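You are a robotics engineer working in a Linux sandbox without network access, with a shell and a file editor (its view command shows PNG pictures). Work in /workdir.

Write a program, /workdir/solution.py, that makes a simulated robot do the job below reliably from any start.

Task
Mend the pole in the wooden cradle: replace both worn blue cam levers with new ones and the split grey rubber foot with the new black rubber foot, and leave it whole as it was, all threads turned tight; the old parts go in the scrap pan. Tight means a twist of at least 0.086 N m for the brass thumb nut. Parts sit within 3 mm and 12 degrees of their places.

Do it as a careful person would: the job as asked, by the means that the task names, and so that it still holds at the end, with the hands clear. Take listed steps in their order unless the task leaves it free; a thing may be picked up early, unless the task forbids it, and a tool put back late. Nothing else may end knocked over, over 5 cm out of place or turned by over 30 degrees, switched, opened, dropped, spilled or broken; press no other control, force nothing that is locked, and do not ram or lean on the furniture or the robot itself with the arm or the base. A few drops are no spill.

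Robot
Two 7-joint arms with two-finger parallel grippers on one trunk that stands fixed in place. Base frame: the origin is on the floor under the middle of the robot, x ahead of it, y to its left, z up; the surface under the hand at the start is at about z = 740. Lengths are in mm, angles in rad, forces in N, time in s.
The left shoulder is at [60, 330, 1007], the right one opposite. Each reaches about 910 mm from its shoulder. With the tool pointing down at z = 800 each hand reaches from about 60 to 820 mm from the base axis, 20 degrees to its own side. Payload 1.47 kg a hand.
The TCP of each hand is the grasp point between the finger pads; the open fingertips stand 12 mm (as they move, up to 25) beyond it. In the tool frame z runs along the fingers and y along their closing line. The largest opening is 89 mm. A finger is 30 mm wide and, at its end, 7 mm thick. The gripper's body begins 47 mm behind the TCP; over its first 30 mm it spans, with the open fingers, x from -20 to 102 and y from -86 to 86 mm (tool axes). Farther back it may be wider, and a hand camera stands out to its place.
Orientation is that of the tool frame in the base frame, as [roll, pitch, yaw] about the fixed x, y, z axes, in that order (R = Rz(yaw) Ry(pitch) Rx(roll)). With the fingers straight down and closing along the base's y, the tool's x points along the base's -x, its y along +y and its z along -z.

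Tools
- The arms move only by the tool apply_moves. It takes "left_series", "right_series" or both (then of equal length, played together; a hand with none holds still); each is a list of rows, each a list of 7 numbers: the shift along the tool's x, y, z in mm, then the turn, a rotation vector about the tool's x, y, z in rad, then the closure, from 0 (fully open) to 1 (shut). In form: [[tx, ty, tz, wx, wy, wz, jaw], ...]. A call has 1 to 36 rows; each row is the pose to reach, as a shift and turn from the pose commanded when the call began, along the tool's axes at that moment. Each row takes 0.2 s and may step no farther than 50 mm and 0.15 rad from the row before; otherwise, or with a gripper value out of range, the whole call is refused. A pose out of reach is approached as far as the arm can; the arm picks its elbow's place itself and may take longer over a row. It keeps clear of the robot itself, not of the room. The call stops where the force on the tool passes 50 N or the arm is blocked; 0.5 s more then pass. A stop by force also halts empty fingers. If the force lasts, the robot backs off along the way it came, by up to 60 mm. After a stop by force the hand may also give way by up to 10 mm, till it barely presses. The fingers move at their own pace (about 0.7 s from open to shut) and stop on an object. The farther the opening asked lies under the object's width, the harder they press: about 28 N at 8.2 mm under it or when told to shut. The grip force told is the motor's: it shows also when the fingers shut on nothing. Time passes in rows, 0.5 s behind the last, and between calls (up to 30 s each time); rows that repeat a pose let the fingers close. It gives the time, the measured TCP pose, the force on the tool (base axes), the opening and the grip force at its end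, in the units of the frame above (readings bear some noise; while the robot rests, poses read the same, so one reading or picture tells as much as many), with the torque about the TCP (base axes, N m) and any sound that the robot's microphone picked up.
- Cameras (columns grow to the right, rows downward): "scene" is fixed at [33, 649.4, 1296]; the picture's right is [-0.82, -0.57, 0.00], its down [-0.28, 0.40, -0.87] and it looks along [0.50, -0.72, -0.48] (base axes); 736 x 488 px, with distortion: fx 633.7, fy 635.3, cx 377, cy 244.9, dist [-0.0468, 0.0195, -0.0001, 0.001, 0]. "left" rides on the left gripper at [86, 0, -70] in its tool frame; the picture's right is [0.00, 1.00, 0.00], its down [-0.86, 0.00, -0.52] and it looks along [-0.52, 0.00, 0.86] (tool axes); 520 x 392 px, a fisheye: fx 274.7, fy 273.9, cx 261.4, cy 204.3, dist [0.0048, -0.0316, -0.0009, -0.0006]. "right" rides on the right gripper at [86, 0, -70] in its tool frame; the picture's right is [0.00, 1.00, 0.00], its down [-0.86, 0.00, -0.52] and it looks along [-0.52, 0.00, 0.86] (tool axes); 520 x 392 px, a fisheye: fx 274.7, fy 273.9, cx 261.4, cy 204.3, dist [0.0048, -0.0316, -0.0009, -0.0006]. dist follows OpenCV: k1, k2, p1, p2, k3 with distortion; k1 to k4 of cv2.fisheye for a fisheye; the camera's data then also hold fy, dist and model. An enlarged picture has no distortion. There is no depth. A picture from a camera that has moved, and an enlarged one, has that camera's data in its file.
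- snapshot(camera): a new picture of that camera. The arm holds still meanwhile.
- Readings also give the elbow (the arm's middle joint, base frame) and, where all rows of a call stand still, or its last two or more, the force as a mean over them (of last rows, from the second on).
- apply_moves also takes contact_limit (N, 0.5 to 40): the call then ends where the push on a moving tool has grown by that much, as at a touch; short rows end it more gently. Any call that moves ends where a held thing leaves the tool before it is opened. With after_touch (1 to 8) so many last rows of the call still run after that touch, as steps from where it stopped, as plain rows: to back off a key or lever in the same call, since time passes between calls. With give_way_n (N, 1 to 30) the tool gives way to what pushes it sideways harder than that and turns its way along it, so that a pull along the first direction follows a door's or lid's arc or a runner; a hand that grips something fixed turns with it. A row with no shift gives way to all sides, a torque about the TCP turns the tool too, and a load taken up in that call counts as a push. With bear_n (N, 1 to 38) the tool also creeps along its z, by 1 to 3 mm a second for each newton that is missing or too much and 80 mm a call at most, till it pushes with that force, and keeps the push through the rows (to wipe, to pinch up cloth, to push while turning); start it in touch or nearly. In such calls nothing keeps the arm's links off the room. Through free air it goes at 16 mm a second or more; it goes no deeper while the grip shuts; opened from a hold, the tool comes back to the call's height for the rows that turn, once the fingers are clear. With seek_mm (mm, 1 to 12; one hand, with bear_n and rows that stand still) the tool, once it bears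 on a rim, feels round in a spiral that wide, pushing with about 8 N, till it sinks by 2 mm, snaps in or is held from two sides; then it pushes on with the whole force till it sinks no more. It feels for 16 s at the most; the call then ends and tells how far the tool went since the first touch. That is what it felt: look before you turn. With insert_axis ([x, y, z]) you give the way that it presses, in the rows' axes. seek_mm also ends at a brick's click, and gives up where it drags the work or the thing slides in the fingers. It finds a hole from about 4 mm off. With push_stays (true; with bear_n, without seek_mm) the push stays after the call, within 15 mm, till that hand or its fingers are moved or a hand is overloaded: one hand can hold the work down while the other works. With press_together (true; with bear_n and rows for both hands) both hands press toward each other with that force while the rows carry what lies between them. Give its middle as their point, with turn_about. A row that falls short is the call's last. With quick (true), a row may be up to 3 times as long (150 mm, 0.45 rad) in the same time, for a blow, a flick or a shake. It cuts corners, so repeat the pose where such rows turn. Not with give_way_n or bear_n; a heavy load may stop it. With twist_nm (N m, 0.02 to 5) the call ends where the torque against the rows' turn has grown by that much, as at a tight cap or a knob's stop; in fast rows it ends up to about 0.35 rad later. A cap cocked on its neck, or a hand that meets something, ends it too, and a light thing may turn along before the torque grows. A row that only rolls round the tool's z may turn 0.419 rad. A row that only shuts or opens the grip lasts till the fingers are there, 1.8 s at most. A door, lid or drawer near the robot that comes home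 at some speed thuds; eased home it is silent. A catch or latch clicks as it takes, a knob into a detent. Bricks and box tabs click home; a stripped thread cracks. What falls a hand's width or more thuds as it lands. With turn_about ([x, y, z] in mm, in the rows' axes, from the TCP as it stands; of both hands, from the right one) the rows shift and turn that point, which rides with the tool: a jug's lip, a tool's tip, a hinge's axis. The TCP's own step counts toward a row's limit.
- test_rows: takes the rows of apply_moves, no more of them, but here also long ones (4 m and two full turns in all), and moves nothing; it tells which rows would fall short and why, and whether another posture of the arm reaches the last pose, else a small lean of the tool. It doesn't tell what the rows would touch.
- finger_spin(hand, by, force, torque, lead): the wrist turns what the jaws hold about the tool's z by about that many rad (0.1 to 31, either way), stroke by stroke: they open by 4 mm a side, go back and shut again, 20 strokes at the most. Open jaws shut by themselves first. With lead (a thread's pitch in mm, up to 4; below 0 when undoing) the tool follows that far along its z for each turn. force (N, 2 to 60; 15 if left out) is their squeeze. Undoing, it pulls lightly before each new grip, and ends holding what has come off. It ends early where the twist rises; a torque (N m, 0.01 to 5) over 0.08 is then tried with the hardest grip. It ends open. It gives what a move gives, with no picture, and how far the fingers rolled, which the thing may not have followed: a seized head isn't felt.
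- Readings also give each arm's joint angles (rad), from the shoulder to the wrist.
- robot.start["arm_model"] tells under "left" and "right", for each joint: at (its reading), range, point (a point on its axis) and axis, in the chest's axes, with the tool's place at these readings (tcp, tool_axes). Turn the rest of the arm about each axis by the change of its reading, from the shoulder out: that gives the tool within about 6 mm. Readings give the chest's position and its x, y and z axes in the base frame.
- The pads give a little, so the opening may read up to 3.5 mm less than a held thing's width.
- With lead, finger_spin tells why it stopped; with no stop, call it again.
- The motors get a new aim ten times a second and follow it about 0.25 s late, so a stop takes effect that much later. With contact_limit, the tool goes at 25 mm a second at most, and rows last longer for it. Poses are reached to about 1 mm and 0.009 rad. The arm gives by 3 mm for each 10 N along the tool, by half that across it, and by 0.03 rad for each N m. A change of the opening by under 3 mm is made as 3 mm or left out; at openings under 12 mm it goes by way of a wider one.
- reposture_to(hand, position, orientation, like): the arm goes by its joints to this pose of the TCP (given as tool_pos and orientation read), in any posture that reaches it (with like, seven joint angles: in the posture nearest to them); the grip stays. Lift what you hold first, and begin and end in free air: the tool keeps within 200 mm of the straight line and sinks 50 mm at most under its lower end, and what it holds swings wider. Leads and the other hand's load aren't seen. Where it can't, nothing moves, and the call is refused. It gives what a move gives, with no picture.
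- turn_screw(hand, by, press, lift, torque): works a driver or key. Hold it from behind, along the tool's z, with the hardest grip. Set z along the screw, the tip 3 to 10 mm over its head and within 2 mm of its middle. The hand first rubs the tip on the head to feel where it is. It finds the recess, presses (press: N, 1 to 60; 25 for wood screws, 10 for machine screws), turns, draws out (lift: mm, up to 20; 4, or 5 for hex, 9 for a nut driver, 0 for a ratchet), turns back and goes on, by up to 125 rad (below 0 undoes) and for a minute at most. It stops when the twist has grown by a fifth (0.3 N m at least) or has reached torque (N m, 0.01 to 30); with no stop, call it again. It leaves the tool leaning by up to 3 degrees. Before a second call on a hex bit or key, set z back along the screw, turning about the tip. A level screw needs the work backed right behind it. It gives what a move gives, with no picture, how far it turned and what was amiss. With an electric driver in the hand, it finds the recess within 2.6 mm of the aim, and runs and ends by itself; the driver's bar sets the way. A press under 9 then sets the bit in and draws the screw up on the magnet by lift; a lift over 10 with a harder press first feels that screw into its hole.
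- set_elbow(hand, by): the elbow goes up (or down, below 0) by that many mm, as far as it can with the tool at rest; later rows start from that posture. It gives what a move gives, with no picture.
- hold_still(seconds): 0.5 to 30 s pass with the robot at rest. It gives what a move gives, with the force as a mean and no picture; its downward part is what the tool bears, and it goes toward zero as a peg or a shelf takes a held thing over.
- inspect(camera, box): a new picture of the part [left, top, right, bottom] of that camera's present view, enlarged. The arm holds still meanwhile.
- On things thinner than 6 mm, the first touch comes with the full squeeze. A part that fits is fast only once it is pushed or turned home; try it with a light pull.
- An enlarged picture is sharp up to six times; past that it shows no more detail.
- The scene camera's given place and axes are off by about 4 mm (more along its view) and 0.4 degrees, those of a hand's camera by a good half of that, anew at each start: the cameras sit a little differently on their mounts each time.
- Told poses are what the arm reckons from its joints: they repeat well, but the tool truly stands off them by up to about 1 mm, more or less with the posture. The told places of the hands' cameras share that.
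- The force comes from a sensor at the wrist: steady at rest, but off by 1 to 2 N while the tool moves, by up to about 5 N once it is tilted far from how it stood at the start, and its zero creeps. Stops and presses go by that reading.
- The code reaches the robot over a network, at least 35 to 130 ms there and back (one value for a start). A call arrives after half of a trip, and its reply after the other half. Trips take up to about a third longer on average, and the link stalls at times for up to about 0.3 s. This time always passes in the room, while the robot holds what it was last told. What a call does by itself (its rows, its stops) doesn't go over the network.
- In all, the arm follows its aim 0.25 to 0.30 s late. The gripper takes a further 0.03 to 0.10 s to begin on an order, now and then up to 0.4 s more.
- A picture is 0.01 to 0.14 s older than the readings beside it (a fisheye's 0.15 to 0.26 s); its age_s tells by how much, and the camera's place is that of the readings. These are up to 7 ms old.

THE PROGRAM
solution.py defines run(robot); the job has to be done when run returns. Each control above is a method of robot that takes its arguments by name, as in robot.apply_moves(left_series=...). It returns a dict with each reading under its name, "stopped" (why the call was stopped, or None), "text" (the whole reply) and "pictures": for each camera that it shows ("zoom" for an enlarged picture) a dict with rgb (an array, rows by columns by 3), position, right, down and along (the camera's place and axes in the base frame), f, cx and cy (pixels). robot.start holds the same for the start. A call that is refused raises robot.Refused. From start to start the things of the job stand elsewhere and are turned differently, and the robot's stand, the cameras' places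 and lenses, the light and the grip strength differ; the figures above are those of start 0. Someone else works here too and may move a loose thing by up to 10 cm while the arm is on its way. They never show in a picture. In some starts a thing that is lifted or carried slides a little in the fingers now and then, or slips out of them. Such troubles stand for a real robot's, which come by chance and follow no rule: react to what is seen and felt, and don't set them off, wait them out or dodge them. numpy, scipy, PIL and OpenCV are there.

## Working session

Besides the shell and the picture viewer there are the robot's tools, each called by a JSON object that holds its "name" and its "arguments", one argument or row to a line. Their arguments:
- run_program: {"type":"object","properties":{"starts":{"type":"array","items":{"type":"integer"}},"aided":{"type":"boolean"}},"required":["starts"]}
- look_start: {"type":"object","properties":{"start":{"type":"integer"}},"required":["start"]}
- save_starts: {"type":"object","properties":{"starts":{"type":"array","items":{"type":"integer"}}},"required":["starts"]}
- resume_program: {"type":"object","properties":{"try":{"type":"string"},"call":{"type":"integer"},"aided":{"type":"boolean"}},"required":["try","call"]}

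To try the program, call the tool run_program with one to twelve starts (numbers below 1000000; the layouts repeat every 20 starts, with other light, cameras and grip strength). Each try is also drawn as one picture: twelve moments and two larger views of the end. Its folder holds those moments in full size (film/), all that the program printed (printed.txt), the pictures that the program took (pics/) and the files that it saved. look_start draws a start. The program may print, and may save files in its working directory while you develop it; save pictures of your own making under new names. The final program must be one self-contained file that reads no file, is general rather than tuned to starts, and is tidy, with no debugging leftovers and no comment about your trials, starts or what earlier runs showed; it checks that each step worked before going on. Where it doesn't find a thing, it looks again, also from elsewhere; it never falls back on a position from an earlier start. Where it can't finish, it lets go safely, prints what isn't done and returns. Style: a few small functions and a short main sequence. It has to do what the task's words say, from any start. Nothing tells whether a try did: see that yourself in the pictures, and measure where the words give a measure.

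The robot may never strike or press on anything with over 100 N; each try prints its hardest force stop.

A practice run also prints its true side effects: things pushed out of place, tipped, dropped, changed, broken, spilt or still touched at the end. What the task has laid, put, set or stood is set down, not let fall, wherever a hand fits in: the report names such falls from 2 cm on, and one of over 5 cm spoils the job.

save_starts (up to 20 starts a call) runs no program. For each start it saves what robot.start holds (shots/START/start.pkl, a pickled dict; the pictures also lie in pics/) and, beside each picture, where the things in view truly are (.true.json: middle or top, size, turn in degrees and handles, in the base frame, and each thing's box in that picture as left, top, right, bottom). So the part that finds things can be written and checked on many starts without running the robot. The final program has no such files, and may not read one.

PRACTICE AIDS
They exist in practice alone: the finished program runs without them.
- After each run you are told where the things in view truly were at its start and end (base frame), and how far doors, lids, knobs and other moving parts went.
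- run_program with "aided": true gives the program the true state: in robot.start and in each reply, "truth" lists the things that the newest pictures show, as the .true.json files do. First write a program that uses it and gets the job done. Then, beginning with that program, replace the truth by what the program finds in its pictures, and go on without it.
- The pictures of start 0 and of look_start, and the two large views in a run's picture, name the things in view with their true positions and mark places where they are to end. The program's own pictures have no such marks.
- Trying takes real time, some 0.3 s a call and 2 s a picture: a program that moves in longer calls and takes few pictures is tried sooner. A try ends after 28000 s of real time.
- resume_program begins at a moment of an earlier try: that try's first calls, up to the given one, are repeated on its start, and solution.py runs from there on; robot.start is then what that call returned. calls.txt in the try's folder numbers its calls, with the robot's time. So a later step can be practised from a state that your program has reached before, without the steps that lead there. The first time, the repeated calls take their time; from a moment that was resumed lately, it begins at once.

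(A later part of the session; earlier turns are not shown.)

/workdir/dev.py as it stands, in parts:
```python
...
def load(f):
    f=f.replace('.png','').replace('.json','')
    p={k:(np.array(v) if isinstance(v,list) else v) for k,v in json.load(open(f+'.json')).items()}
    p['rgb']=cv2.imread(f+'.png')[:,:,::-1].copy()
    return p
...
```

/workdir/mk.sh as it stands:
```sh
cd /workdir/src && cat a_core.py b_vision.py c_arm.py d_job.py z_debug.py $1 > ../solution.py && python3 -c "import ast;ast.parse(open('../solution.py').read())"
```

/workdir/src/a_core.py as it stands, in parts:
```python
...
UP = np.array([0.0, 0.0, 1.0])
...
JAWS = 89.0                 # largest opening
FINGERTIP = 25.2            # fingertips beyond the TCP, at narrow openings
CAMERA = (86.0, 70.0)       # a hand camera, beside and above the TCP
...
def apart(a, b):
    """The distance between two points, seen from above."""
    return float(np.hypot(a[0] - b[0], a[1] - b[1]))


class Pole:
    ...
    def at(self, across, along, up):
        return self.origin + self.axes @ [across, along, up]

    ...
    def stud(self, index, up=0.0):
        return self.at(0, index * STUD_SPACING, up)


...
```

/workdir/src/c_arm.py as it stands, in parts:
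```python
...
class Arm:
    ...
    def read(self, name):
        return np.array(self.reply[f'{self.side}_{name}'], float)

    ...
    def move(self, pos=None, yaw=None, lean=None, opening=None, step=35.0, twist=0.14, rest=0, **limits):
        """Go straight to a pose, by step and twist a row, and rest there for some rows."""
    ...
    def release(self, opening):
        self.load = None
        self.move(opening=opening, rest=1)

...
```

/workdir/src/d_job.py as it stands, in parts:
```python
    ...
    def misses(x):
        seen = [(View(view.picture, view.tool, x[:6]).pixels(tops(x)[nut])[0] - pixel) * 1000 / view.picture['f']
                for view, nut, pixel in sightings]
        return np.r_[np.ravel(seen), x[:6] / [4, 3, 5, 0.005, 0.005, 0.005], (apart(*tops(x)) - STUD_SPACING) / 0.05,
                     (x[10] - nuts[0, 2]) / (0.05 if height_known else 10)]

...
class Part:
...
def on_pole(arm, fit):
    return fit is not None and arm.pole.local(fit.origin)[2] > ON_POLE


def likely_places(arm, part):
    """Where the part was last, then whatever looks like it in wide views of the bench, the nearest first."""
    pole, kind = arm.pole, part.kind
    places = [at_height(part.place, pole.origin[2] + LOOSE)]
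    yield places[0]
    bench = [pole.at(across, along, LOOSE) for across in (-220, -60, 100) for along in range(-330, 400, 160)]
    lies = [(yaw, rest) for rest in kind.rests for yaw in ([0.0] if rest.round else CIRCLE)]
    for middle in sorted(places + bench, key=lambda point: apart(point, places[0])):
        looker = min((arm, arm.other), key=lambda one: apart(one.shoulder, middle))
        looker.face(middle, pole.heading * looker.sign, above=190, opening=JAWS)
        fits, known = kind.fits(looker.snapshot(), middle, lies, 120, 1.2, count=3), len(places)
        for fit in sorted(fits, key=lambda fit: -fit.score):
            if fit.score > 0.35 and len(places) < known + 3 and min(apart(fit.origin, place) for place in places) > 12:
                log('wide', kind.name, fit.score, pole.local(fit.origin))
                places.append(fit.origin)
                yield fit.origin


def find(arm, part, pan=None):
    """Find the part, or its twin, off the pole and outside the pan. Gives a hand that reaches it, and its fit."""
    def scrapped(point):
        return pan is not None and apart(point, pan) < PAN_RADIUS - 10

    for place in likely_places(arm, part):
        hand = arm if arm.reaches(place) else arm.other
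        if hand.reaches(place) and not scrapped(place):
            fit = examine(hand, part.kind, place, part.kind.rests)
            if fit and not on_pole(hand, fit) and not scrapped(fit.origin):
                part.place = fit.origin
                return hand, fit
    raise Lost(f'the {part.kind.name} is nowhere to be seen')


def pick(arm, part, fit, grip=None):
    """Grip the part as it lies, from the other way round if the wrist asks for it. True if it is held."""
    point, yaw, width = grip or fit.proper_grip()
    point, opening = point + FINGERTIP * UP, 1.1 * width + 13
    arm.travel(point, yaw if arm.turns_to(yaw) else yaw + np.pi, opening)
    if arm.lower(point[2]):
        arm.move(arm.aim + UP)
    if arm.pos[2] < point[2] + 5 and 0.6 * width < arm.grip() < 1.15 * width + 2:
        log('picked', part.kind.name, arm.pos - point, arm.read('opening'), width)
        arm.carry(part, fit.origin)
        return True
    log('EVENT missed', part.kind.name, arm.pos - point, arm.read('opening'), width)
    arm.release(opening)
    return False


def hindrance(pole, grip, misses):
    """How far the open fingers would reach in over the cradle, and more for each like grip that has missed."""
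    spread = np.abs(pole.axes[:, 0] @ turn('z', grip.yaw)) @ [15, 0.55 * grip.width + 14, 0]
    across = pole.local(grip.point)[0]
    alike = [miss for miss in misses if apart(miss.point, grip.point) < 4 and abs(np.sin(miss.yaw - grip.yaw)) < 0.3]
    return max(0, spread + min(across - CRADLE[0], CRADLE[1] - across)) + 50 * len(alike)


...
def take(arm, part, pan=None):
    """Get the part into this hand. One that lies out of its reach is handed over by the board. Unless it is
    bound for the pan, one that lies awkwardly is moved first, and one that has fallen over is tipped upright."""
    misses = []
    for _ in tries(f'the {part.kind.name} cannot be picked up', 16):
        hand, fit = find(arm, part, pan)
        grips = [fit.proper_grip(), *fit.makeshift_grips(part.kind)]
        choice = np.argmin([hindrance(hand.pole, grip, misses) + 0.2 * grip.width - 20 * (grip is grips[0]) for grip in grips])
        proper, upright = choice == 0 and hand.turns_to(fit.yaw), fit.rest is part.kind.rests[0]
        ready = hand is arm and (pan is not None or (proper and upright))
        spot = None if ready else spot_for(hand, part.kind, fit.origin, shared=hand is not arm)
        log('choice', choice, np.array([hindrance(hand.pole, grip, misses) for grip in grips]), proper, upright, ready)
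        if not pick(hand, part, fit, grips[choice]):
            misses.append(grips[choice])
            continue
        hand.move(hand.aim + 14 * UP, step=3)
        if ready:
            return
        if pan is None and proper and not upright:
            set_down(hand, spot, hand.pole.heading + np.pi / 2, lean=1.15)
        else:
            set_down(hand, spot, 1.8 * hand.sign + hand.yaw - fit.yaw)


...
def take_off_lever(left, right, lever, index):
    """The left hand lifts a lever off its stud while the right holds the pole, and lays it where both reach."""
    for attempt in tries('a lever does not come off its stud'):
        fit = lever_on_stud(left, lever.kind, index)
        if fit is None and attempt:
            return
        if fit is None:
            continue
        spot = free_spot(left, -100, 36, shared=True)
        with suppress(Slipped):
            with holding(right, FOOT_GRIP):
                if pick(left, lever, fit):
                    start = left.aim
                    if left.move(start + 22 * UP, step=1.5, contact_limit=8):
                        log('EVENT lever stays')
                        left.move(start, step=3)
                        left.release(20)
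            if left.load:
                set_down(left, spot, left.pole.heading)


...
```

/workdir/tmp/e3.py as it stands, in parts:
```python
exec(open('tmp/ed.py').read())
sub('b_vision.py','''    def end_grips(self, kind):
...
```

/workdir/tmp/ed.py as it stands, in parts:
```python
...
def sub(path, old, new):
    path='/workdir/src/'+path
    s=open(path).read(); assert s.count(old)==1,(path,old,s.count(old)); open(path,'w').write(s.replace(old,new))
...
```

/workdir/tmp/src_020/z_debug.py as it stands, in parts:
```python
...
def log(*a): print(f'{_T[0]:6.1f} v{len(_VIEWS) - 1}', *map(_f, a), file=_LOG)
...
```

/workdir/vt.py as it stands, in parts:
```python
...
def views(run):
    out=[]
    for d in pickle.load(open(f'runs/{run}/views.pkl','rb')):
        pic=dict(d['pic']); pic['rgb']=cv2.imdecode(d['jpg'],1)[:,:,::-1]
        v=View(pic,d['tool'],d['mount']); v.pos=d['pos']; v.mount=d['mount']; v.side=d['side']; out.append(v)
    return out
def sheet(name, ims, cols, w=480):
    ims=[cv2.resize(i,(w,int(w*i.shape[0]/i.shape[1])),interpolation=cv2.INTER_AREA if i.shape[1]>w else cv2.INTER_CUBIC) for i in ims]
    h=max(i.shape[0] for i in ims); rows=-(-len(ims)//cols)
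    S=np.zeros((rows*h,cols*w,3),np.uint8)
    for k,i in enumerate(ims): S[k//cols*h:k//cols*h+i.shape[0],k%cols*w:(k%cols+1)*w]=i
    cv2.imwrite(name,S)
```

```bash
cd /workdir; for s in 63 48 74 95; do echo == $s; grep -v '~' runs/023_start$s/log.txt | grep -E "TRIAL|FAILED|EVENT" | cut -c1-105; done
```

```text
== 63
 255.8 v25 TRIAL ok nut 0 23.50
 282.4 v28 TRIAL ok nut 1 21.00
 310.3 v31 TRIAL ok nut 2 20.50
 374.5 v42 EVENT missed nut [-0.4 0.1 5.7] [29.4] 15.50
 489.8 v53 TRIAL ok nut 3 173.40
 516.3 v56 TRIAL ok nut 4 21.00
 522.3 v56 EVENT left [458.6 -140.3 865.5] thud None False
 543.2 v59 TRIAL ok nut 5 20.90
 592.3 v63 TRIAL ok new lever 0 28.90
 763.1 v78 TRIAL ok new lever 1 165.80
 795.4 v81 TRIAL ok new lever 2 28.20
 827.1 v84 TRIAL ok new lever 3 27.70
 860.2 v87 TRIAL ok new lever 4 27.80
 981.0 v98 TRIAL ok new lever 5 116.10
1028.7 v102 TRIAL ok new foot 0 30.80
1053.0 v105 TRIAL ok new foot 1 19.70
1116.3 v115 TRIAL ok new foot 2 58.10
== 48
 252.8 v25 TRIAL ok nut 0 22.80
 293.7 v32 TRIAL ok nut 1 34.20
 319.9 v35 TRIAL ok nut 2 20.50
 412.8 v46 TRIAL ok nut 3 87.70
 480.6 v63 TRIAL ok nut 4 63.40
 485.4 v63 EVENT left [498.5 145.0 864.6] thud None False
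 508.8 v66 TRIAL ok nut 5 23.40
 556.2 v70 TRIAL ok new lever 0 27.80
 710.2 v85 TRIAL ok new lever 1 149.10
 748.1 v88 TRIAL ok new lever 2 28.70
 781.4 v91 TRIAL ok new lever 3 28.70
 812.6 v94 TRIAL ok new lever 4 27.10
 840.7 v97 EVENT missed new lever [0.0 0.0 11.5] [18.9] 5.50
 913.0 v104 TRIAL ok new lever 5 96.00
 961.5 v108 TRIAL ok new foot 0 31.40
 987.4 v111 TRIAL ok new foot 1 20.80
1044.5 v118 TRIAL ok new foot 2 49.60
== 74
 264.5 v28 TRIAL ok nut 0 22.60
 270.4 v28 EVENT left [537.1 -60.0 864.2] thud None False
 290.6 v31 TRIAL ok nut 1 20.20
 295.1 v31 EVENT left [568.6 24.4 864.0] thud None False
 336.2 v42 EVENT missed nut [0.1 -0.3 18.6] [29.7] 15.50
 363.1 v46 EVENT missed nut [-0.3 0.0 8.7] [26.1] 12.00
 473.6 v57 TRIAL ok nut 2 178.50
 478.7 v57 EVENT left [481.3 100.6 864.3] thud None False
 499.0 v60 EVENT missed nut [0.4 0.2 12.1] [29.7] 15.50
 523.1 v64 EVENT missed nut [-0.6 -0.3 13.3] [30.0] 15.40
 583.6 v71 TRIAL ok nut 3 104.90
 842.5 v132 TRIAL FAILED nut 4 the nut is nowhere to be seen
 875.5 v135 TRIAL ok new lever 0 33.00
 930.3 v143 EVENT missed new lever [-0.8 -1.5 11.2] [69.6] 52
 965.7 v147 EVENT missed new lever [-0.9 -3.4 0.7] [15.8] 9.00
1077.9 v158 TRIAL ok new lever 1 196.60
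1107.5 v161 TRIAL ok new lever 2 25.10
1137.8 v164 TRIAL ok new lever 3 25.70
1169.1 v167 TRIAL ok new lever 4 25.70
1199.0 v170 TRIAL ok new lever 5 25.50
1245.9 v174 TRIAL ok new foot 0 29.00
1328.5 v185 TRIAL ok new foot 1 77.20
1381.5 v193 EVENT missed new foot [1.1 0.9 18.7] [32.7] 18.20
1407.2 v196 TRIAL ok new foot 2 73.30
== 95
 254.1 v25 TRIAL ok nut 0 22.70
 284.1 v28 TRIAL ok nut 1 24.70
 291.0 v28 EVENT left [452.0 -35.5 865.9] thud None False
 311.3 v31 TRIAL ok nut 2 20.30
 316.4 v31 EVENT left [477.5 -135.0 865.4] thud None False
 339.9 v34 TRIAL ok nut 3 23.50
 593.9 v92 TRIAL FAILED nut 4 the nut is nowhere to be seen
 627.5 v95 TRIAL ok new lever 0 33.60
 790.4 v110 TRIAL ok new lever 1 157.60
 829.1 v114 EVENT missed new lever [0.1 -0.5 19.7] [29.6] 15.60
 856.2 v117 EVENT missed new lever [0.3 0.2 27.3] [18.8] 5.50
 932.3 v124 TRIAL ok new lever 2 131.10
1008.2 v131 TRIAL ok new lever 3 71.10
1060.8 v139 EVENT missed new lever [11.2 -9.5 14.3] [14.1] 52
1185.1 v150 TRIAL ok new lever 4 171.70
1267.5 v158 EVENT missed new lever [9.3 -0.4 11.9] [17.7] 52
1352.1 v165 TRIAL ok new lever 5 158.00
1404.1 v169 TRIAL ok new foot 0 29.70
1431.7 v172 TRIAL ok new foot 1 21.90
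1483.1 v179 TRIAL ok new foot 2 46.40
```

```bash
cd /workdir && awk '($1>1013 && $1<1063) || ($1>1240 && $1<1270)' runs/023_start95/log.txt | grep -E "DROP|seen|choice|missed|F \[-?[0-9]*[3-9]\.|F \[-?[0-9][0-9]|stopped" | sed 's/ J .*//' | cut -c1-200; grep -E "DROP|seen nut|wide nut" runs/023_start95/log.txt | awk '$1>340 && $1<600' | head -8; grep -E "DROP|seen nut|wide nut" runs/023_start74/log.txt | awk '$1>584 && $1<850' | head -8
cat > tmp/v1.py <<'E'
exec(open('vt.py').read())
a=views('023_start95'); b=views('023_start74')
sheet('tmp/s1.png',[v.picture['rgb'][:,:,::-1] for v in (a[35],a[36],a[137],a[156],b[72],b[73],b[74],a[157])],4,390)
E
python3 tmp/v1.py
```

```text
1013.4 v131 DROP new lever [-81.2 173.5 55.1]
1021.4 v134 seen new lever 0.00 rest 0 [-81.2 173.5 -48.0] yaw 2.05
1037.7 v138 seen new lever 0.85 rest 1 [-39.3 180.3 -52.4] yaw -0.76
1049.6 v139 choice 0 [10.7 5.2 10.7 16.2 21.7 20.2 6.1 0.0 0.0] True False False
1060.8   ~l [502.2 108.7 794.7] e [11.1 -9.6 14.3] y 0.82 F [12.4 -11.9 12.0] op 14.1 2  
1060.8 v139 EVENT missed new lever [11.2 -9.5 14.3] [14.1] 52
1249.3 v157 seen new lever 0.87 rest 1 [-63.0 119.2 -51.7] yaw 0.20
1255.5 v158 choice 0 [0.0 0.0 0.0 0.0 0.0 0.0 0.0 0.0 0.0] True False False
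1267.5   ~l [484.7 54.4 793.0] e [9.3 -0.1 11.9] y 1.77 F [7.6 2.8 15.8] op 17.7 2  
1267.5 v158 EVENT missed new lever [9.3 -0.4 11.9] [17.7] 52
 347.6 v34 DROP nut [-18.8 46.1 55.4]
 355.2 v37 seen nut 0.30 rest 0 [-12.7 64.1 -46.1] yaw 1.57
 366.4 v38 wide nut 0.77 [4.1 67.7 -48.0]
 382.0 v41 seen nut 0.65 rest 0 [-6.6 55.7 -31.7] yaw 1.57
 382.0 v41 wide nut 0.62 [7.4 -36.7 -48.0]
 390.4 v44 seen nut 0.24 rest 1 [0.5 -28.8 -37.9] yaw -1.51
 390.4 v44 wide nut 0.55 [42.2 -38.0 -48.0]
 398.2 v47 seen nut 0.00 rest 0 [42.2 -38.0 -48.0] yaw 1.57
 590.4 v71 DROP nut [11.2 79.0 55.0]
 597.5 v74 seen nut 0.00 rest 0 [11.2 79.0 -48.0] yaw 1.57
 603.0 v75 wide nut 0.66 [-2.0 88.5 -48.0]
 611.2 v78 seen nut 0.00 rest 0 [-2.0 88.5 -48.0] yaw 1.57
 611.2 v78 wide nut 0.60 [27.9 130.6 -48.0]
 618.8 v81 seen nut 0.58 rest 1 [24.2 111.3 -6.6] yaw -0.55
 618.8 v81 wide nut 0.48 [40.3 -26.6 -48.0]
 634.9 v84 seen nut 0.33 rest 1 [37.4 -22.5 -20.7] yaw 1.60
```

View /workdir/tmp/s1.png

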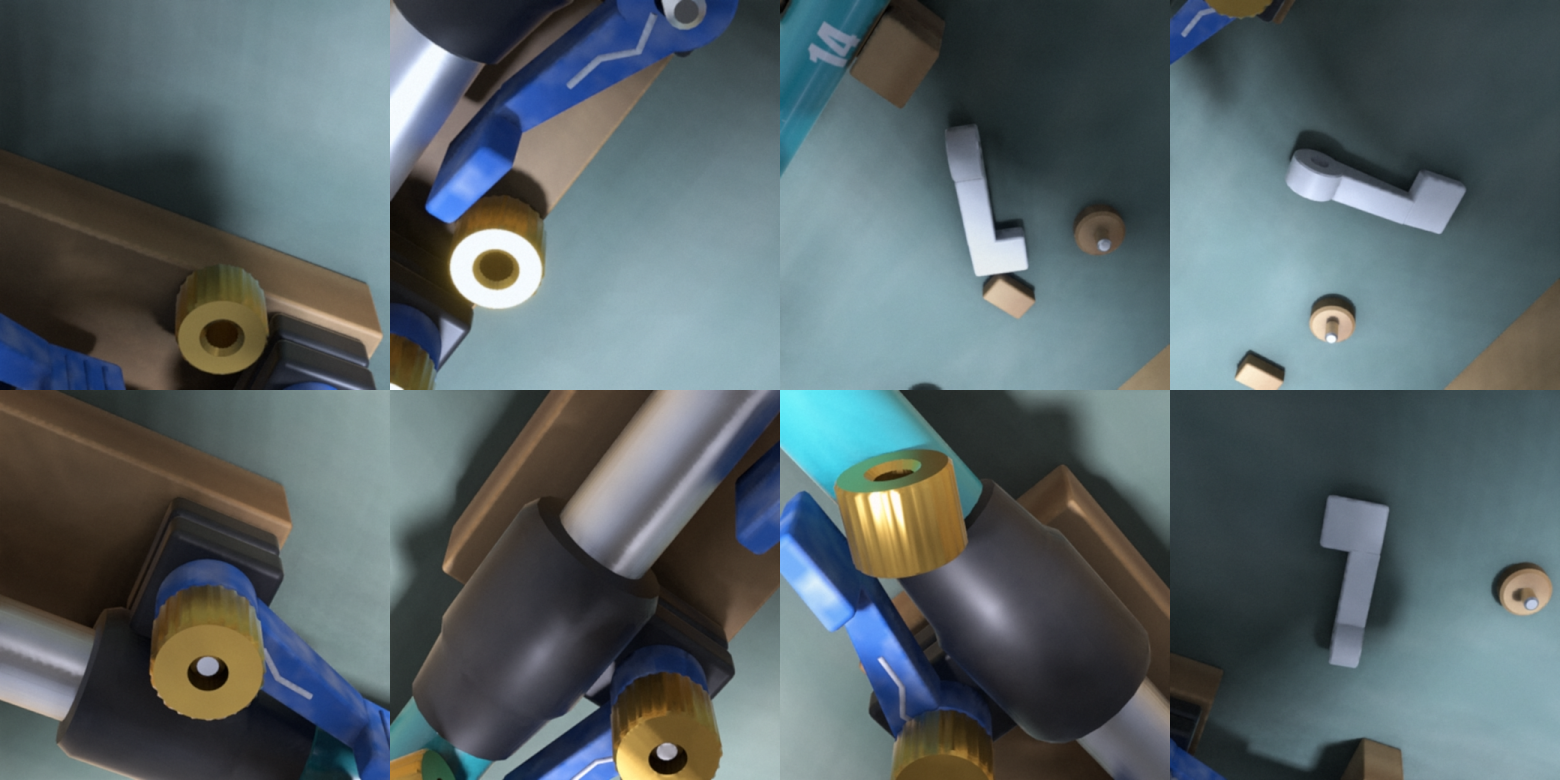

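```bash
cd /workdir && grep -h " seen " runs/02[0-3]*/log.txt runs/019*/log.txt | tr -d '[]' | awk '{n=NF; z=$(n-2); s=$(n-7); if (z>-32 && s>0.36) print $4,$5,s,"rest",$(n-5),$(n-4),$(n-3),z}' | awk '!($1=="old" && $2=="lever" && $3>0.7) && !($1=="new" && $2=="lever" && $3>0.7)' | sort | head -40; grep -hE "picked new lever.* 52" runs/02[13]*/log.txt | wc -l;  grep -hE "missed new lever.* 52" runs/023*/log.txt | cut -c1-100
```

```text
new foot 0.71 rest 0 21.6 -130.5 -24.1
new foot 0.72 rest 0 18.6 -130.5 -23.8
nut 0.37 0.37 rest 1 5.0 290.7 -21.8
nut 0.37 0.37 rest 1 5.6 290.5 -22.8
nut 0.38 0.38 rest 1 4.8 289.6 -20.8
nut 0.39 0.39 rest 1 4.5 150.5 -22.3
nut 0.39 0.39 rest 1 5.9 -22.6 -21.0
nut 0.40 0.40 rest 1 5.0 150.1 -21.6
nut 0.41 0.41 rest 1 5.1 150.9 -22.3
nut 0.47 0.47 rest 1 4.4 289.8 -22.1
nut 0.58 0.58 rest 1 24.2 111.3 -6.6
nut 0.65 0.65 rest 0 -6.6 55.7 -31.7
nut 0.71 0.71 rest 0 -0.3 75.5 -6.0
nut 0.73 0.73 rest 0 0.2 75.8 -5.5
old foot 0.64 rest 0 20.9 -130.5 -24.4
old foot 0.67 rest 0 16.3 -129.0 -23.6
old lever 0.51 rest 0 0.2 19.1 -7.9
11
 930.3 v143 EVENT missed new lever [-0.8 -1.5 11.2] [69.6] 52
1060.8 v139 EVENT missed new lever [11.2 -9.5 14.3] [14.1] 52
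1267.5 v158 EVENT missed new lever [9.3 -0.4 11.9] [17.7] 52
```

```bash
cd /workdir && cat > tmp/e4.py <<'E'
exec(open('tmp/ed.py').read())
sub('d_job.py','''def likely_places(''','''def is_loose(arm, kind, fit):
    """On the pole or its cradle, only a clear fit of a nut or lever that is off the studs counts as loose."""
    if not on_pole(arm, fit):
        return fit is not None
    return kind.hole and fit.score > 0.55 and all(apart(fit.at(kind.hole.top), arm.pole.stud(i)) > 7 for i in (0, 1))


def likely_places(''')
sub('d_job.py',"if fit and not on_pole(hand, fit) and not scrapped(fit.origin):","if is_loose(hand, part.kind, fit) and not scrapped(fit.origin):")
sub('d_job.py',"Find the part, or its twin, off the pole and outside the pan.","Find the part, or its twin, loose and outside the pan.")
sub('d_job.py',"point, opening = point + FINGERTIP * UP, 1.1 * width + 13","point, opening = point + (FINGERTIP - 13 * (width / JAWS) ** 2.5) * UP, 1.1 * width + 13")
sub('a_core.py',"# fingertips beyond the TCP, at narrow openings","# fingertips beyond the TCP when shut; 13 less when open")
sub('d_job.py','''def hindrance(''','''def lift(arm, way):
    """Lift the gripped part clear. If something holds it back, lower it again and let go. True if it came."""
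    start = arm.aim
    if arm.move(start + way * UP, step=1.5, contact_limit=8):
        log('EVENT stays')
        arm.move(start, step=3)
        arm.release(arm.load.width + 14)
    return arm.load is not None


def hindrance(''')
sub('d_job.py','''        if not pick(hand, part, fit, grips[choice]):
            misses.append(grips[choice])
            continue
        hand.move(hand.aim + 14 * UP, step=3)
        if ready:
            return
        if pan is None and''','''        if not (pick(hand, part, fit, grips[choice]) and lift(hand, 14)):
            misses.append(grips[choice])
        elif ready:
            return
        elif pan is None and''')
sub('d_job.py','''                if pick(left, lever, fit):
                    start = left.aim
                    if left.move(start + 22 * UP, step=1.5, contact_limit=8):
                        log('EVENT lever stays')
                        left.move(start, step=3)
                        left.release(20)
            if left.load:
''','''                lifted = pick(left, lever, fit) and lift(left, 22)
            if lifted:
''')
E
python3 tmp/e4.py; sed -i 's/^_SEED, _MAX = .*/_SEED, _MAX = 3, 1/' src/t_drop.py; sh mk.sh t_drop.py; python3 tmp/lint.py
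```

```text
undefined set()
unused set()
```

{"name": "run_program", "arguments": {
  "starts": [61,88,46,67,53,79]
}}

```text
start 61: the program ran to its end; ended at 1721 s after 924 calls; force stops 0; side effects: worn pole foot was dropped, not set down; picture: runs/024_start61/film.png
truly, at the start (base frame, mm): white cam lever middle [560.0, 428.0, 770.0], turned -90.0 degrees; white cam lever middle [560.0, 328.0, 770.0], turned -90.0 degrees; brass thumb nut middle [636.0, 220.0, 805.0], turned -90.0 degrees; brass thumb nut middle [636.0, 145.0, 805.0], turned -90.0 degrees; black rubber foot middle [558.0, 110.0, 767.0], turned -90.0 degrees; worn blue cam lever middle [638.0, 238.0, 799.0], turned -90.0 degrees; worn blue cam lever middle [638.0, 163.0, 799.0], turned -90.0 degrees; split grey rubber foot middle [658.0, 16.0, 787.0], turned 180.0 degrees; scrap pan middle [611.0, -141.0, 773.0], turned 7.0 degrees
truly, at the end (base frame, mm): white cam lever middle [638.0, 238.0, 799.0], turned -92.0 degrees; white cam lever middle [639.0, 163.0, 799.0], turned -93.0 degrees; brass thumb nut middle [636.0, 220.0, 805.0], turned -35.0 degrees; brass thumb nut middle [636.0, 145.0, 805.0], turned -112.0 degrees; black rubber foot middle [658.0, 16.0, 787.0], turned 180.0 degrees; worn blue cam lever middle [611.0, -141.0, 763.0], turned 77.0 degrees; worn blue cam lever middle [560.0, -139.0, 766.0], turned 95.0 degrees; split grey rubber foot middle [569.0, -155.0, 775.0], turned 49.0 degrees; scrap pan middle [606.0, -142.0, 773.0], turned 6.0 degrees; teal hire pole middle [650.0, 335.0, 793.0], turned -90.0 degrees; green hiking shorts middle [679.0, -443.0, 773.0], its own corners (two of the hem, then the upper outer ends)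 [[631.0, -433.0, 741.0], [637.0, -550.0, 741.0], [746.0, -564.0, 745.0], [772.0, -415.0, 743.0]], the middle of its top edge [700.0, -519.0, 741.0], 19% lying open

start 88: the program ran to its end; ended at 1734 s after 969 calls; force stops 0; side effects: none; picture: runs/024_start88/film.png
truly, at the start (base frame, mm): white cam lever middle [510.0, 378.0, 770.0], turned -90.0 degrees; white cam lever middle [510.0, 278.0, 770.0], turned -90.0 degrees; brass thumb nut middle [586.0, 170.0, 805.0], turned -90.0 degrees; brass thumb nut middle [586.0, 95.0, 805.0], turned -90.0 degrees; black rubber foot middle [508.0, 60.0, 767.0], turned -90.0 degrees; worn blue cam lever middle [588.0, 188.0, 799.0], turned -90.0 degrees; worn blue cam lever middle [588.0, 113.0, 799.0], turned -90.0 degrees; split grey rubber foot middle [608.0, -34.0, 787.0], turned 180.0 degrees; scrap pan middle [486.0, -157.0, 773.0], turned -41.0 degrees; pole service board middle [558.0, 190.0, 769.0], turned -90.0 degrees
truly, at the end (base frame, mm): white cam lever middle [587.0, 188.0, 799.0], turned -92.0 degrees; white cam lever middle [587.0, 113.0, 799.0], turned -92.0 degrees; brass thumb nut middle [585.0, 170.0, 805.0], turned -43.0 degrees; brass thumb nut middle [585.0, 95.0, 805.0], turned -46.0 degrees; black rubber foot middle [607.0, -34.0, 787.0], turned -180.0 degrees; worn blue cam lever middle [473.0, -161.0, 768.0], turned 97.0 degrees; worn blue cam lever middle [453.0, -160.0, 768.0], turned 94.0 degrees; split grey rubber foot middle [499.0, -155.0, 769.0], turned 169.0 degrees; scrap pan middle [484.0, -157.0, 773.0], turned -41.0 degrees; teal hire pole middle [599.0, 285.0, 793.0], turned -90.0 degrees; green hiking shorts middle [629.0, -493.0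, 773.0], its own corners (two of the hem, then the upper outer ends) [[581.0, -483.0, 741.0], [587.0, -600.0, 741.0], [696.0, -614.0, 745.0], [722.0, -465.0, 743.0]], the middle of its top edge [650.0, -569.0, 741.0], 19% lying open; pole service board middle [557.0, 190.0, 769.0], turned -90.0 degrees

start 46: the program ran to its end; ended at 1525 s after 862 calls; force stops 0; side effects: none; picture: runs/024_start46/film.png
truly, at the start (base frame, mm): white cam lever middle [360.0, 328.0, 770.0], turned -90.0 degrees; white cam lever middle [360.0, 228.0, 770.0], turned -90.0 degrees; brass thumb nut middle [436.0, 120.0, 805.0], turned -90.0 degrees; brass thumb nut middle [436.0, 45.0, 805.0], turned -90.0 degrees; black rubber foot middle [358.0, 10.0, 767.0], turned -90.0 degrees; worn blue cam lever middle [438.0, 138.0, 799.0], turned -90.0 degrees; worn blue cam lever middle [438.0, 63.0, 799.0], turned -90.0 degrees; split grey rubber foot middle [458.0, -84.0, 787.0], turned 180.0 degrees; scrap pan middle [289.0, -175.0, 770.0], turned -75.0 degrees; teal hire pole middle [450.0, 235.0, 793.0], turned -90.0 degrees; pole service board middle [408.0, 140.0, 769.0], turned -90.0 degrees; pole leaflet middle [735.0, 200.0, 873.0], turned -101.0 degrees
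truly, at the end (base frame, mm): white cam lever middle [437.0, 139.0, 799.0], turned -89.0 degrees; white cam lever middle [437.0, 64.0, 799.0], turned -89.0 degrees; brass thumb nut middle [436.0, 121.0, 805.0], turned -47.0 degrees; brass thumb nut middle [436.0, 46.0, 805.0], turned -170.0 degrees; black rubber foot middle [457.0, -83.0, 787.0], turned 0.0 degrees; worn blue cam lever middle [259.0, -167.0, 758.0], turned 84.0 degrees; worn blue cam lever middle [248.0, -171.0, 755.0], turned 96.0 degrees; split grey rubber foot middle [276.0, -159.0, 763.0], turned -26.0 degrees; scrap pan middle [292.0, -175.0, 771.0], turned -76.0 degrees; teal hire pole middle [450.0, 236.0, 793.0], turned -90.0 degrees; green hiking shorts middle [479.0, -542.0, 773.0], its own corners (two of the hem, then the upper outer ends) [[431.0, -532.0, 741.0], [437.0, -649.0, 741.0], [546.0, -664.0, 745.0], [572.0, -515.0, 743.0]], the middle of its top edge [501.0, -619.0, 741.0], 19% lying open; pole service board middle [408.0, 140.0, 769.0], turned -90.0 degrees

start 67: the program ran to its end; ended at 1490 s after 847 calls; force stops 0; side effects: worn pole foot was dropped, not set down; picture: runs/024_start67/film.png
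truly, at the start (base frame, mm): white cam lever middle [410.0, 378.0, 770.0], turned -90.0 degrees; white cam lever middle [410.0, 278.0, 770.0], turned -90.0 degrees; brass thumb nut middle [486.0, 170.0, 805.0], turned -90.0 degrees; brass thumb nut middle [486.0, 95.0, 805.0], turned -90.0 degrees; black rubber foot middle [408.0, 60.0, 767.0], turned -90.0 degrees; worn blue cam lever middle [488.0, 188.0, 799.0], turned -90.0 degrees; worn blue cam lever middle [488.0, 113.0, 799.0], turned -90.0 degrees; split grey rubber foot middle [508.0, -34.0, 787.0], turned 180.0 degrees; scrap pan middle [344.0, -126.0, 771.0], turned 95.0 degrees; teal hire pole middle [500.0, 285.0, 793.0], turned -90.0 degrees; pole service board middle [458.0, 190.0, 769.0], turned -90.0 degrees; pole leaflet middle [711.0, 237.0, 873.0], turned -99.0 degrees
truly, at the end (base frame, mm): white cam lever middle [488.0, 189.0, 799.0], turned -92.0 degrees; white cam lever middle [488.0, 114.0, 799.0], turned -90.0 degrees; brass thumb nut middle [486.0, 171.0, 805.0], turned -42.0 degrees; brass thumb nut middle [486.0, 96.0, 805.0], turned -46.0 degrees; black rubber foot middle [508.0, -33.0, 787.0], turned -180.0 degrees; worn blue cam lever middle [323.0, -134.0, 765.0], turned 102.0 degrees; worn blue cam lever middle [317.0, -115.0, 758.0], turned -160.0 degrees; split grey rubber foot middle [414.0, -169.0, 765.0], turned -66.0 degrees; scrap pan middle [345.0, -124.0, 771.0], turned 95.0 degrees; teal hire pole middle [500.0, 286.0, 793.0], turned -90.0 degrees; green hiking shorts middle [529.0, -492.0, 773.0], its own corners (two of the hem, then the upper outer ends) [[481.0, -482.0, 741.0], [487.0, -599.0, 741.0], [596.0, -614.0, 745.0], [622.0, -465.0, 743.0]], the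 middle of its top edge [551.0, -569.0, 741.0], 19% lying open; pole service board middle [458.0, 190.0, 769.0], turned -90.0 degrees

start 53: the program ran to its end; ended at 1268 s after 735 calls; force stops 0; side effects: none; picture: runs/024_start53/film.png
truly, at the start (base frame, mm): white cam lever middle [410.0, 328.0, 770.0], turned -90.0 degrees; white cam lever middle [410.0, 228.0, 770.0], turned -90.0 degrees; brass thumb nut middle [486.0, 120.0, 805.0], turned -90.0 degrees; brass thumb nut middle [486.0, 45.0, 805.0], turned -90.0 degrees; black rubber foot middle [408.0, 10.0, 767.0], turned -90.0 degrees; worn blue cam lever middle [488.0, 138.0, 799.0], turned -90.0 degrees; worn blue cam lever middle [488.0, 63.0, 799.0], turned -90.0 degrees; split grey rubber foot middle [508.0, -84.0, 787.0], turned 180.0 degrees; scrap pan middle [401.0, -251.0, 773.0], turned -14.0 degrees; teal hire pole middle [500.0, 235.0, 793.0], turned -90.0 degrees; pole service board middle [458.0, 140.0, 769.0], turned -90.0 degrees
truly, at the end (base frame, mm): white cam lever middle [488.0, 140.0, 799.0], turned -92.0 degrees; white cam lever middle [488.0, 64.0, 799.0], turned -92.0 degrees; brass thumb nut middle [486.0, 46.0, 805.0], turned -42.0 degrees; brass thumb nut middle [485.0, 122.0, 805.0], turned 143.0 degrees; black rubber foot middle [408.0, 11.0, 767.0], turned -90.0 degrees; worn blue cam lever middle [391.0, -254.0, 775.0], turned 106.0 degrees; worn blue cam lever middle [400.0, -247.0, 766.0], turned 0.0 degrees; split grey rubber foot middle [507.0, -83.0, 787.0], turned 180.0 degrees; scrap pan middle [401.0, -250.0, 773.0], turned -14.0 degrees; teal hire pole middle [500.0, 236.0, 793.0], turned -90.0 degrees; green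 hiking shorts middle [529.0, -542.0, 773.0], its own corners (two of the hem, then the upper outer ends) [[481.0, -532.0, 741.0], [487.0, -649.0, 741.0], [596.0, -664.0, 745.0], [622.0, -515.0, 743.0]], the middle of its top edge [551.0, -619.0, 741.0], 19% lying open; pole service board middle [458.0, 141.0, 769.0], turned -90.0 degrees
FAILED ['change_levers', 'screw_on', 'tighten', 'tries'] 1260.4
Not done: changing the levers, changing the foot (a nut does not turn tight).

start 79: the program ran to its end; ended at 1656 s after 1001 calls; force stops 0; side effects: none; picture: runs/024_start79/film.png
truly, at the start (base frame, mm): white cam lever middle [410.0, 428.0, 770.0], turned -90.0 degrees; white cam lever middle [410.0, 328.0, 770.0], turned -90.0 degrees; brass thumb nut middle [486.0, 220.0, 805.0], turned -90.0 degrees; brass thumb nut middle [486.0, 145.0, 805.0], turned -90.0 degrees; black rubber foot middle [408.0, 110.0, 767.0], turned -90.0 degrees; worn blue cam lever middle [488.0, 238.0, 799.0], turned -90.0 degrees; worn blue cam lever middle [488.0, 163.0, 799.0], turned -90.0 degrees; split grey rubber foot middle [508.0, 16.0, 787.0], turned 180.0 degrees; scrap pan middle [395.0, -148.0, 773.0], turned 91.0 degrees; teal hire pole middle [500.0, 335.0, 793.0], turned -90.0 degrees; pole service board middle [458.0, 240.0, 769.0], turned -90.0 degrees
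truly, at the end (base frame, mm): white cam lever middle [488.0, 233.0, 799.0], turned -92.0 degrees; white cam lever middle [489.0, 158.0, 799.0], turned -93.0 degrees; brass thumb nut middle [486.0, 215.0, 805.0], turned -44.0 degrees; brass thumb nut middle [486.0, 140.0, 805.0], turned -127.0 degrees; black rubber foot middle [507.0, 10.0, 784.0], turned 178.0 degrees; worn blue cam lever middle [385.0, -154.0, 768.0], turned 97.0 degrees; worn blue cam lever middle [360.0, -152.0, 768.0], turned 96.0 degrees; split grey rubber foot middle [415.0, -155.0, 769.0], turned 161.0 degrees; scrap pan middle [391.0, -155.0, 773.0], turned 90.0 degrees; teal hire pole middle [501.0, 330.0, 793.0], turned -90.0 degrees; green hiking shorts middle [529.0, -442.0, 773.0], its own corners (two of the hem, then the upper outer ends) [[481.0, -432.0, 741.0], [487.0, -549.0, 741.0], [596.0, -564.0, 745.0], [622.0, -415.0, 743.0]], the middle of its top edge [551.0, -519.0, 741.0], 19% lying open; pole service board middle [458.0, 234.0, 769.0], turned -90.0 degrees
```

```bash
cd /workdir && for s in 61 88 46 67 53 79; do echo == $s; grep -v '~' runs/024_start$s/log.txt | grep -E "FAILED|EVENT|tighten|foot" | grep -vE "examine|choice|wide|snap None|click" | cut -c1-112; done
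```

```text
== 61
 216.5 v19 EVENT left [613.7 156.6 864.1] thud None False
 216.5 v19 EVENT SLIPPED nut [-23.5 10.8 54.1]
 717.2 v65 EVENT SLIPPED new lever [-38.1 139.6 55.1]
1112.5 v106 tighten False 2.30 [0.0]
1122.5 v106 tighten False 2.30 [0.0]
1132.5 v106 tighten False 2.30 [0.0]
1148.2 v106 tighten True 1.04 [0.0 0.6 0.8 1.0 1.2 0.9 1.2 1.8 1.3]
1302.1 v122 tighten False 2.30 [0.0]
1312.5 v122 tighten False 2.30 [0.0]
1322.5 v122 tighten False 2.30 [0.0]
1335.2 v122 tighten True 0.95 [0.0 1.1 1.1 1.1 1.4 1.5]
1362.1 v129 seen old foot 0.64 rest 0 [22.0 -128.0 -23.2] yaw -3.14
1399.2 v129 EVENT right [660.3 -5.9 803.9] pop None False
1417.7 v129 EVENT SLIPPED old foot [16.8 -199.6 54.6]
1425.7 v132 seen old foot 0.71 rest 0 [24.8 -182.9 -45.3] yaw -3.14
1437.4 v132 picked old foot [-0.3 -0.4 1.1] [26.8] 36.00
1459.6 v133 EVENT right [557.7 110.6 865.7] thud None False
1465.7 v136 seen new foot 0.73 rest 0 [-77.7 -34.2 -44.0] yaw -3.14
1479.6 v136 picked new foot [0.2 -0.1 0.1] [16.8] 19
1496.6 v136 EVENT SLIPPED new foot [-57.6 -65.7 55.2]
1511.8 v139 seen new foot 0.00 rest 0 [22.0 -129.0 -24.0] yaw 0.00
1519.7 v142 seen new foot 0.00 rest 0 [-57.6 -65.7 -48.0] yaw -1.35
1539.0 v146 seen new foot 0.86 rest 1 [-36.1 -47.1 -38.2] yaw 1.57
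1560.6 v147 picked new foot [0.2 0.2 0.1] [22.4] 19
1597.3 v150 seen new foot 0.78 rest 0 [-85.2 -83.0 -45.0] yaw -1.54
1619.1 v151 picked new foot [-0.2 -0.8 -0.1] [16.4] 19
1644.1 v154 seen new foot 0.67 rest 0 [-33.3 -107.9 -45.3] yaw 2.91
1656.4 v154 picked new foot [-0.1 -0.2 0.3] [16.4] 19
1693.8 v154 foot [1.1 0.5 -1.4] True
1711.3 v157 seen new foot 0.70 rest 0 [21.6 -129.3 -23.5] yaw -3.14
1711.3 v157 foot check True
== 88
 510.2 v46 EVENT SLIPPED old lever [-63.4 -80.8 55.7]
 919.9 v88 EVENT SLIPPED nut [-49.6 25.0 55.1]
1069.6 v101 tighten False 2.30 [0.0]
1079.8 v101 tighten False 2.30 [0.0]
1088.4 v101 tighten True 0.58 [0.0 1.4 1.6]
1251.0 v117 tighten False 2.30 [0.0]
1261.1 v117 tighten False 2.30 [0.0]
1270.7 v117 tighten True 0.59 [0.0 1.0 1.9 1.4]
1296.8 v124 seen old foot 0.65 rest 0 [20.5 -128.6 -23.3] yaw -3.14
1331.1 v124 EVENT left [607.2 306.8 803.8] pop None False
1351.4 v124 EVENT SLIPPED old foot [-27.9 -215.0 55.1]
1359.5 v127 seen old foot 0.67 rest 0 [-35.2 -206.3 -45.8] yaw 2.85
1369.0 v127 EVENT missed old foot [-0.4 0.1 33.5] [33.5] 19
1378.9 v130 seen old foot 0.67 rest 0 [-35.5 -206.2 -45.7] yaw 2.88
1391.5 v130 EVENT missed old foot [-0.4 -0.0 36.0] [52.9] 36.00
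1400.7 v133 seen old foot 0.65 rest 0 [-35.2 -206.2 -45.3] yaw 2.85
1413.2 v133 EVENT missed old foot [-0.4 0.1 35.7] [52.9] 36.00
1422.9 v136 seen old foot 0.65 rest 0 [-35.1 -206.4 -45.5] yaw 2.85
1432.5 v136 EVENT missed old foot [-0.0 0.3 36.8] [38.9] 23.80
1442.4 v139 seen old foot 0.65 rest 0 [-35.3 -206.3 -45.8] yaw 2.85
1452.2 v139 EVENT missed old foot [-0.5 0.1 36.9] [36.7] 21.40
1461.9 v142 seen old foot 0.64 rest 0 [-34.9 -206.1 -45.0] yaw 2.85
1474.6 v142 EVENT missed old foot [-0.1 -0.2 35.2] [52.9] 36.00
1483.8 v145 seen old foot 0.64 rest 0 [-34.6 -205.9 -44.9] yaw 2.85
1497.1 v145 picked old foot [0.2 0.5 0.1] [13.3] 18.20
1523.1 v149 seen new foot 0.72 rest 0 [-78.6 -35.1 -44.7] yaw -3.14
1536.8 v149 picked new foot [0.1 0.5 1.1] [17.3] 19
1553.3 v149 EVENT SLIPPED new foot [-39.0 -92.6 55.3]
1568.2 v152 seen new foot 0.00 rest 0 [22.0 -129.0 -24.0] yaw 3.01
1576.6 v155 seen new foot 0.49 rest 0 [-19.7 -78.6 -56.7] yaw -1.73
1592.9 v156 EVENT missed new foot [-0.3 0.3 8.5] [33.8] 19
1604.3 v159 seen new foot 0.70 rest 0 [-18.6 -75.3 -45.6] yaw -1.73
1621.3 v160 picked new foot [0.1 -0.2 0.9] [13.3] 18.20
1645.5 v163 seen new foot 0.66 rest 0 [-73.3 -85.4 -45.8] yaw 2.91
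1657.5 v163 picked new foot [-0.0 -0.0 0.1] [16.6] 19
1707.7 v163 foot [0.4 1.7 -0.8] True
1724.5 v166 seen new foot 0.70 rest 0 [20.8 -128.8 -23.9] yaw -3.14
1724.5 v166 foot check True
== 46
 882.3 v85 EVENT left [426.3 49.9 865.0] thud None False
 882.3 v85 EVENT SLIPPED nut [-10.1 4.2 54.9]
 904.2 v91 EVENT missed nut [0.2 0.2 32.0] [29.6] 15.50
1087.3 v105 tighten False 2.30 [0.0]
1097.3 v105 tighten False 2.30 [0.0]
1112.6 v105 tighten True 0.82 [0.0 0.6 0.8 1.0 0.9 1.3 1.2 1.4 1.7]
1270.3 v121 tighten False 2.30 [0.0]
1281.3 v121 tighten False 2.30 [0.0]
1290.9 v121 tighten True 0.62 [0.0 1.1 1.6 1.3]
1316.2 v128 seen old foot 0.64 rest 0 [21.9 -127.7 -24.7] yaw -3.13
1348.4 v128 EVENT right [457.6 -102.6 803.5] pop None False
1388.4 v132 seen new foot 0.73 rest 0 [-78.3 -35.7 -45.7] yaw -3.13
1402.0 v132 picked new foot [0.4 -0.2 1.7] [17.3] 19
1418.2 v132 EVENT SLIPPED new foot [-58.2 -67.0 55.4]
1432.3 v135 seen new foot 0.00 rest 0 [22.0 -129.0 -24.0] yaw 3.02
1440.1 v138 seen new foot 0.00 rest 0 [-58.2 -67.0 -48.0] yaw -3.13
1451.6 v142 seen new foot 0.69 rest 0 [-96.4 -74.5 -47.9] yaw -3.06
1465.3 v142 picked new foot [-0.2 0.2 -0.0] [16.3] 19
1499.7 v142 foot [0.5 -0.3 -1.5] True
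1516.0 v145 seen new foot 0.71 rest 0 [22.5 -127.7 -24.5] yaw -3.13
1516.0 v145 foot check True
== 67
 210.8 v19 EVENT SLIPPED nut [-70.6 35.2 54.3]
 438.2 v39 EVENT SLIPPED old lever [-11.2 7.7 55.3]
 681.4 v65 EVENT SLIPPED new lever [-70.2 201.8 54.6]
 747.3 v74 EVENT left [395.2 144.9 865.0] None None True
 754.5 v75 EVENT left [394.9 145.0 864.7] None None True
 754.5 v75 EVENT unwind left [-6.5 -17.4 -0.3] [2.7 -1.4 -1.4 2.1 1.8 -1.7 -3.1]
 755.3 v75 EVENT left [392.6 144.2 883.8] None None True
1058.0 v106 tighten False 2.30 [0.0]
1067.7 v106 tighten False 2.30 [0.0]
1077.8 v106 tighten False 2.30 [0.0]
1087.4 v106 tighten False 2.30 [0.0]
1100.6 v106 tighten True 1.13 [0.0 0.6 0.8 0.9 1.0 1.3 1.4]
1248.9 v122 tighten False 2.30 [0.0]
1258.6 v122 tighten False 2.30 [0.0]
1268.2 v122 tighten False 2.30 [0.0]
1281.8 v122 tighten True 1.06 [0.0 0.8 0.8 1.0 0.9 1.3 1.4]
1307.2 v129 seen old foot 0.63 rest 0 [21.0 -130.9 -24.1] yaw 3.14
1340.5 v129 EVENT right [509.1 -55.9 803.2] pop None False
1358.7 v129 EVENT SLIPPED old foot [20.9 -175.1 39.6]
1367.7 v132 seen old foot 0.73 rest 0 [23.0 -180.9 -46.2] yaw 3.14
1379.0 v132 picked old foot [0.9 -0.1 2.1] [26.9] 36.00
1401.6 v133 EVENT right [409.9 59.8 864.3] thud None False
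1407.6 v136 seen new foot 0.75 rest 0 [-78.1 -35.1 -44.9] yaw 3.14
1421.0 v136 picked new foot [0.0 -0.1 0.7] [17.2] 19
1465.0 v136 foot [-1.5 2.9 2.7] True
1480.6 v139 seen new foot 0.72 rest 0 [21.3 -128.5 -24.0] yaw 3.14
1480.6 v139 foot check True
== 53
 205.0 v19 EVENT left [416.6 80.2 865.1] thud None False
 205.0 v19 EVENT SLIPPED nut [-69.3 34.8 54.6]
 428.8 v39 EVENT SLIPPED old lever [-11.8 10.2 55.5]
 499.1 v50 EVENT missed old lever [3.3 -0.5 11.1] [24.4] 52
1036.9 v111 tighten False 2.30 [0.0]
1046.5 v111 tighten False 2.30 [0.0]
1056.1 v111 tighten False 2.30 [0.0]
1067.9 v111 tighten True 0.43 [0.0 0.8 0.8 1.3 1.2 1.4 1.4]
1152.6 v128 tighten False 2.30 [0.0]
1162.1 v128 tighten False 2.30 [0.0]
1171.7 v128 tighten False 2.30 [0.0]
1181.5 v128 tighten False 2.30 [0.0]
1191.0 v128 tighten False 2.30 [0.0]
1200.7 v128 tighten False 2.30 [0.0]
1210.5 v128 tighten False 2.30 [0.0]
1220.0 v128 tighten False 2.30 [0.0]
1229.6 v128 tighten False 2.30 [0.0]
1239.7 v128 tighten False 2.30 [0.0]
1249.2 v128 tighten False 2.30 [0.0]
1259.2 v128 tighten False 2.30 [0.0]
1260.4 v128 FAILED Trouble('a nut does not turn tight') ['change_levers', 'screw_on', 'tighten', 'tries']
== 79
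 208.5 v19 EVENT SLIPPED nut [-46.6 23.4 55.1]
 486.3 v46 EVENT SLIPPED old lever [-68.9 -102.7 54.9]
 882.0 v92 EVENT missed nut [0.1 0.0 32.3] [30.0] 15.50
1061.5 v106 tighten False 2.30 [0.0]
1071.5 v106 tighten False 2.30 [0.0]
1087.5 v106 tighten True 0.67 [0.0 0.4 0.3 0.7 0.6 0.9 1.2 1.3 1.2 1.5 1.7]
1238.9 v122 tighten False 2.30 [0.0]
1248.5 v122 tighten False 2.30 [0.0]
1265.9 v122 tighten True 1.05 [0.0 0.5 0.3 0.3 0.7 0.6 0.7 0.8 1.3 1.2 1.2 1.6]
1281.9 v122 tighten True 0.45 [0.0 1.3 1.0 0.5 1.0 0.9 0.6 0.4 0.5 0.9 1.2 1.5]
1297.5 v122 tighten True 0.45 [0.0 1.0 1.1 0.9 0.9 0.5 0.7 0.3 0.2 0.7 0.9 1.6]
1312.9 v122 tighten True 0.45 [0.0 1.3 1.2 1.1 1.0 0.9 0.6 0.5 0.4 0.5 1.0 1.4]
1328.4 v122 tighten True 0.44 [0.0 1.4 0.6 1.2 1.1 1.0 0.8 0.5 0.5 0.5 0.9 1.6]
1335.8 v122 tighten True 0.13 [0.0 1.2 1.3 1.3]
1359.9 v129 seen old foot 0.63 rest 0 [21.1 -127.3 -23.8] yaw -3.14
1392.2 v129 EVENT right [509.6 -1.3 804.3] pop None False
1430.7 v133 seen new foot 0.77 rest 0 [-78.1 -34.6 -45.0] yaw -3.14
1443.9 v133 picked new foot [0.6 0.0 0.7] [17.5] 19
1458.6 v133 EVENT SLIPPED new foot [-78.0 -39.8 55.1]
1472.2 v136 seen new foot 0.00 rest 0 [22.0 -129.0 -24.0] yaw -3.14
1479.8 v139 seen new foot 0.00 rest 0 [-78.0 -39.8 -48.0] yaw 3.01
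1503.3 v143 seen new foot 0.66 rest 0 [-20.5 -61.0 -53.5] yaw 2.10
1515.9 v143 picked new foot [-0.4 -0.0 4.8] [17.2] 19
1564.0 v143 EVENT right [499.0 46.1 822.7] None stopped in row 2 (right hand): the held thing left the tool; the
1564.0 v143 EVENT SLIPPED new foot [13.4 -99.9 12.5]
1578.3 v146 seen new foot 0.66 rest 0 [22.4 -137.3 -27.4] yaw -3.08
1605.4 v146 picked new foot [-0.1 0.4 -0.0] [22.4] 19
1631.2 v146 foot [0.1 22.1 2.9] False
1647.0 v149 seen new foot 0.65 rest 0 [20.7 -134.4 -27.0] yaw -3.14
1647.0 v149 foot check True
```

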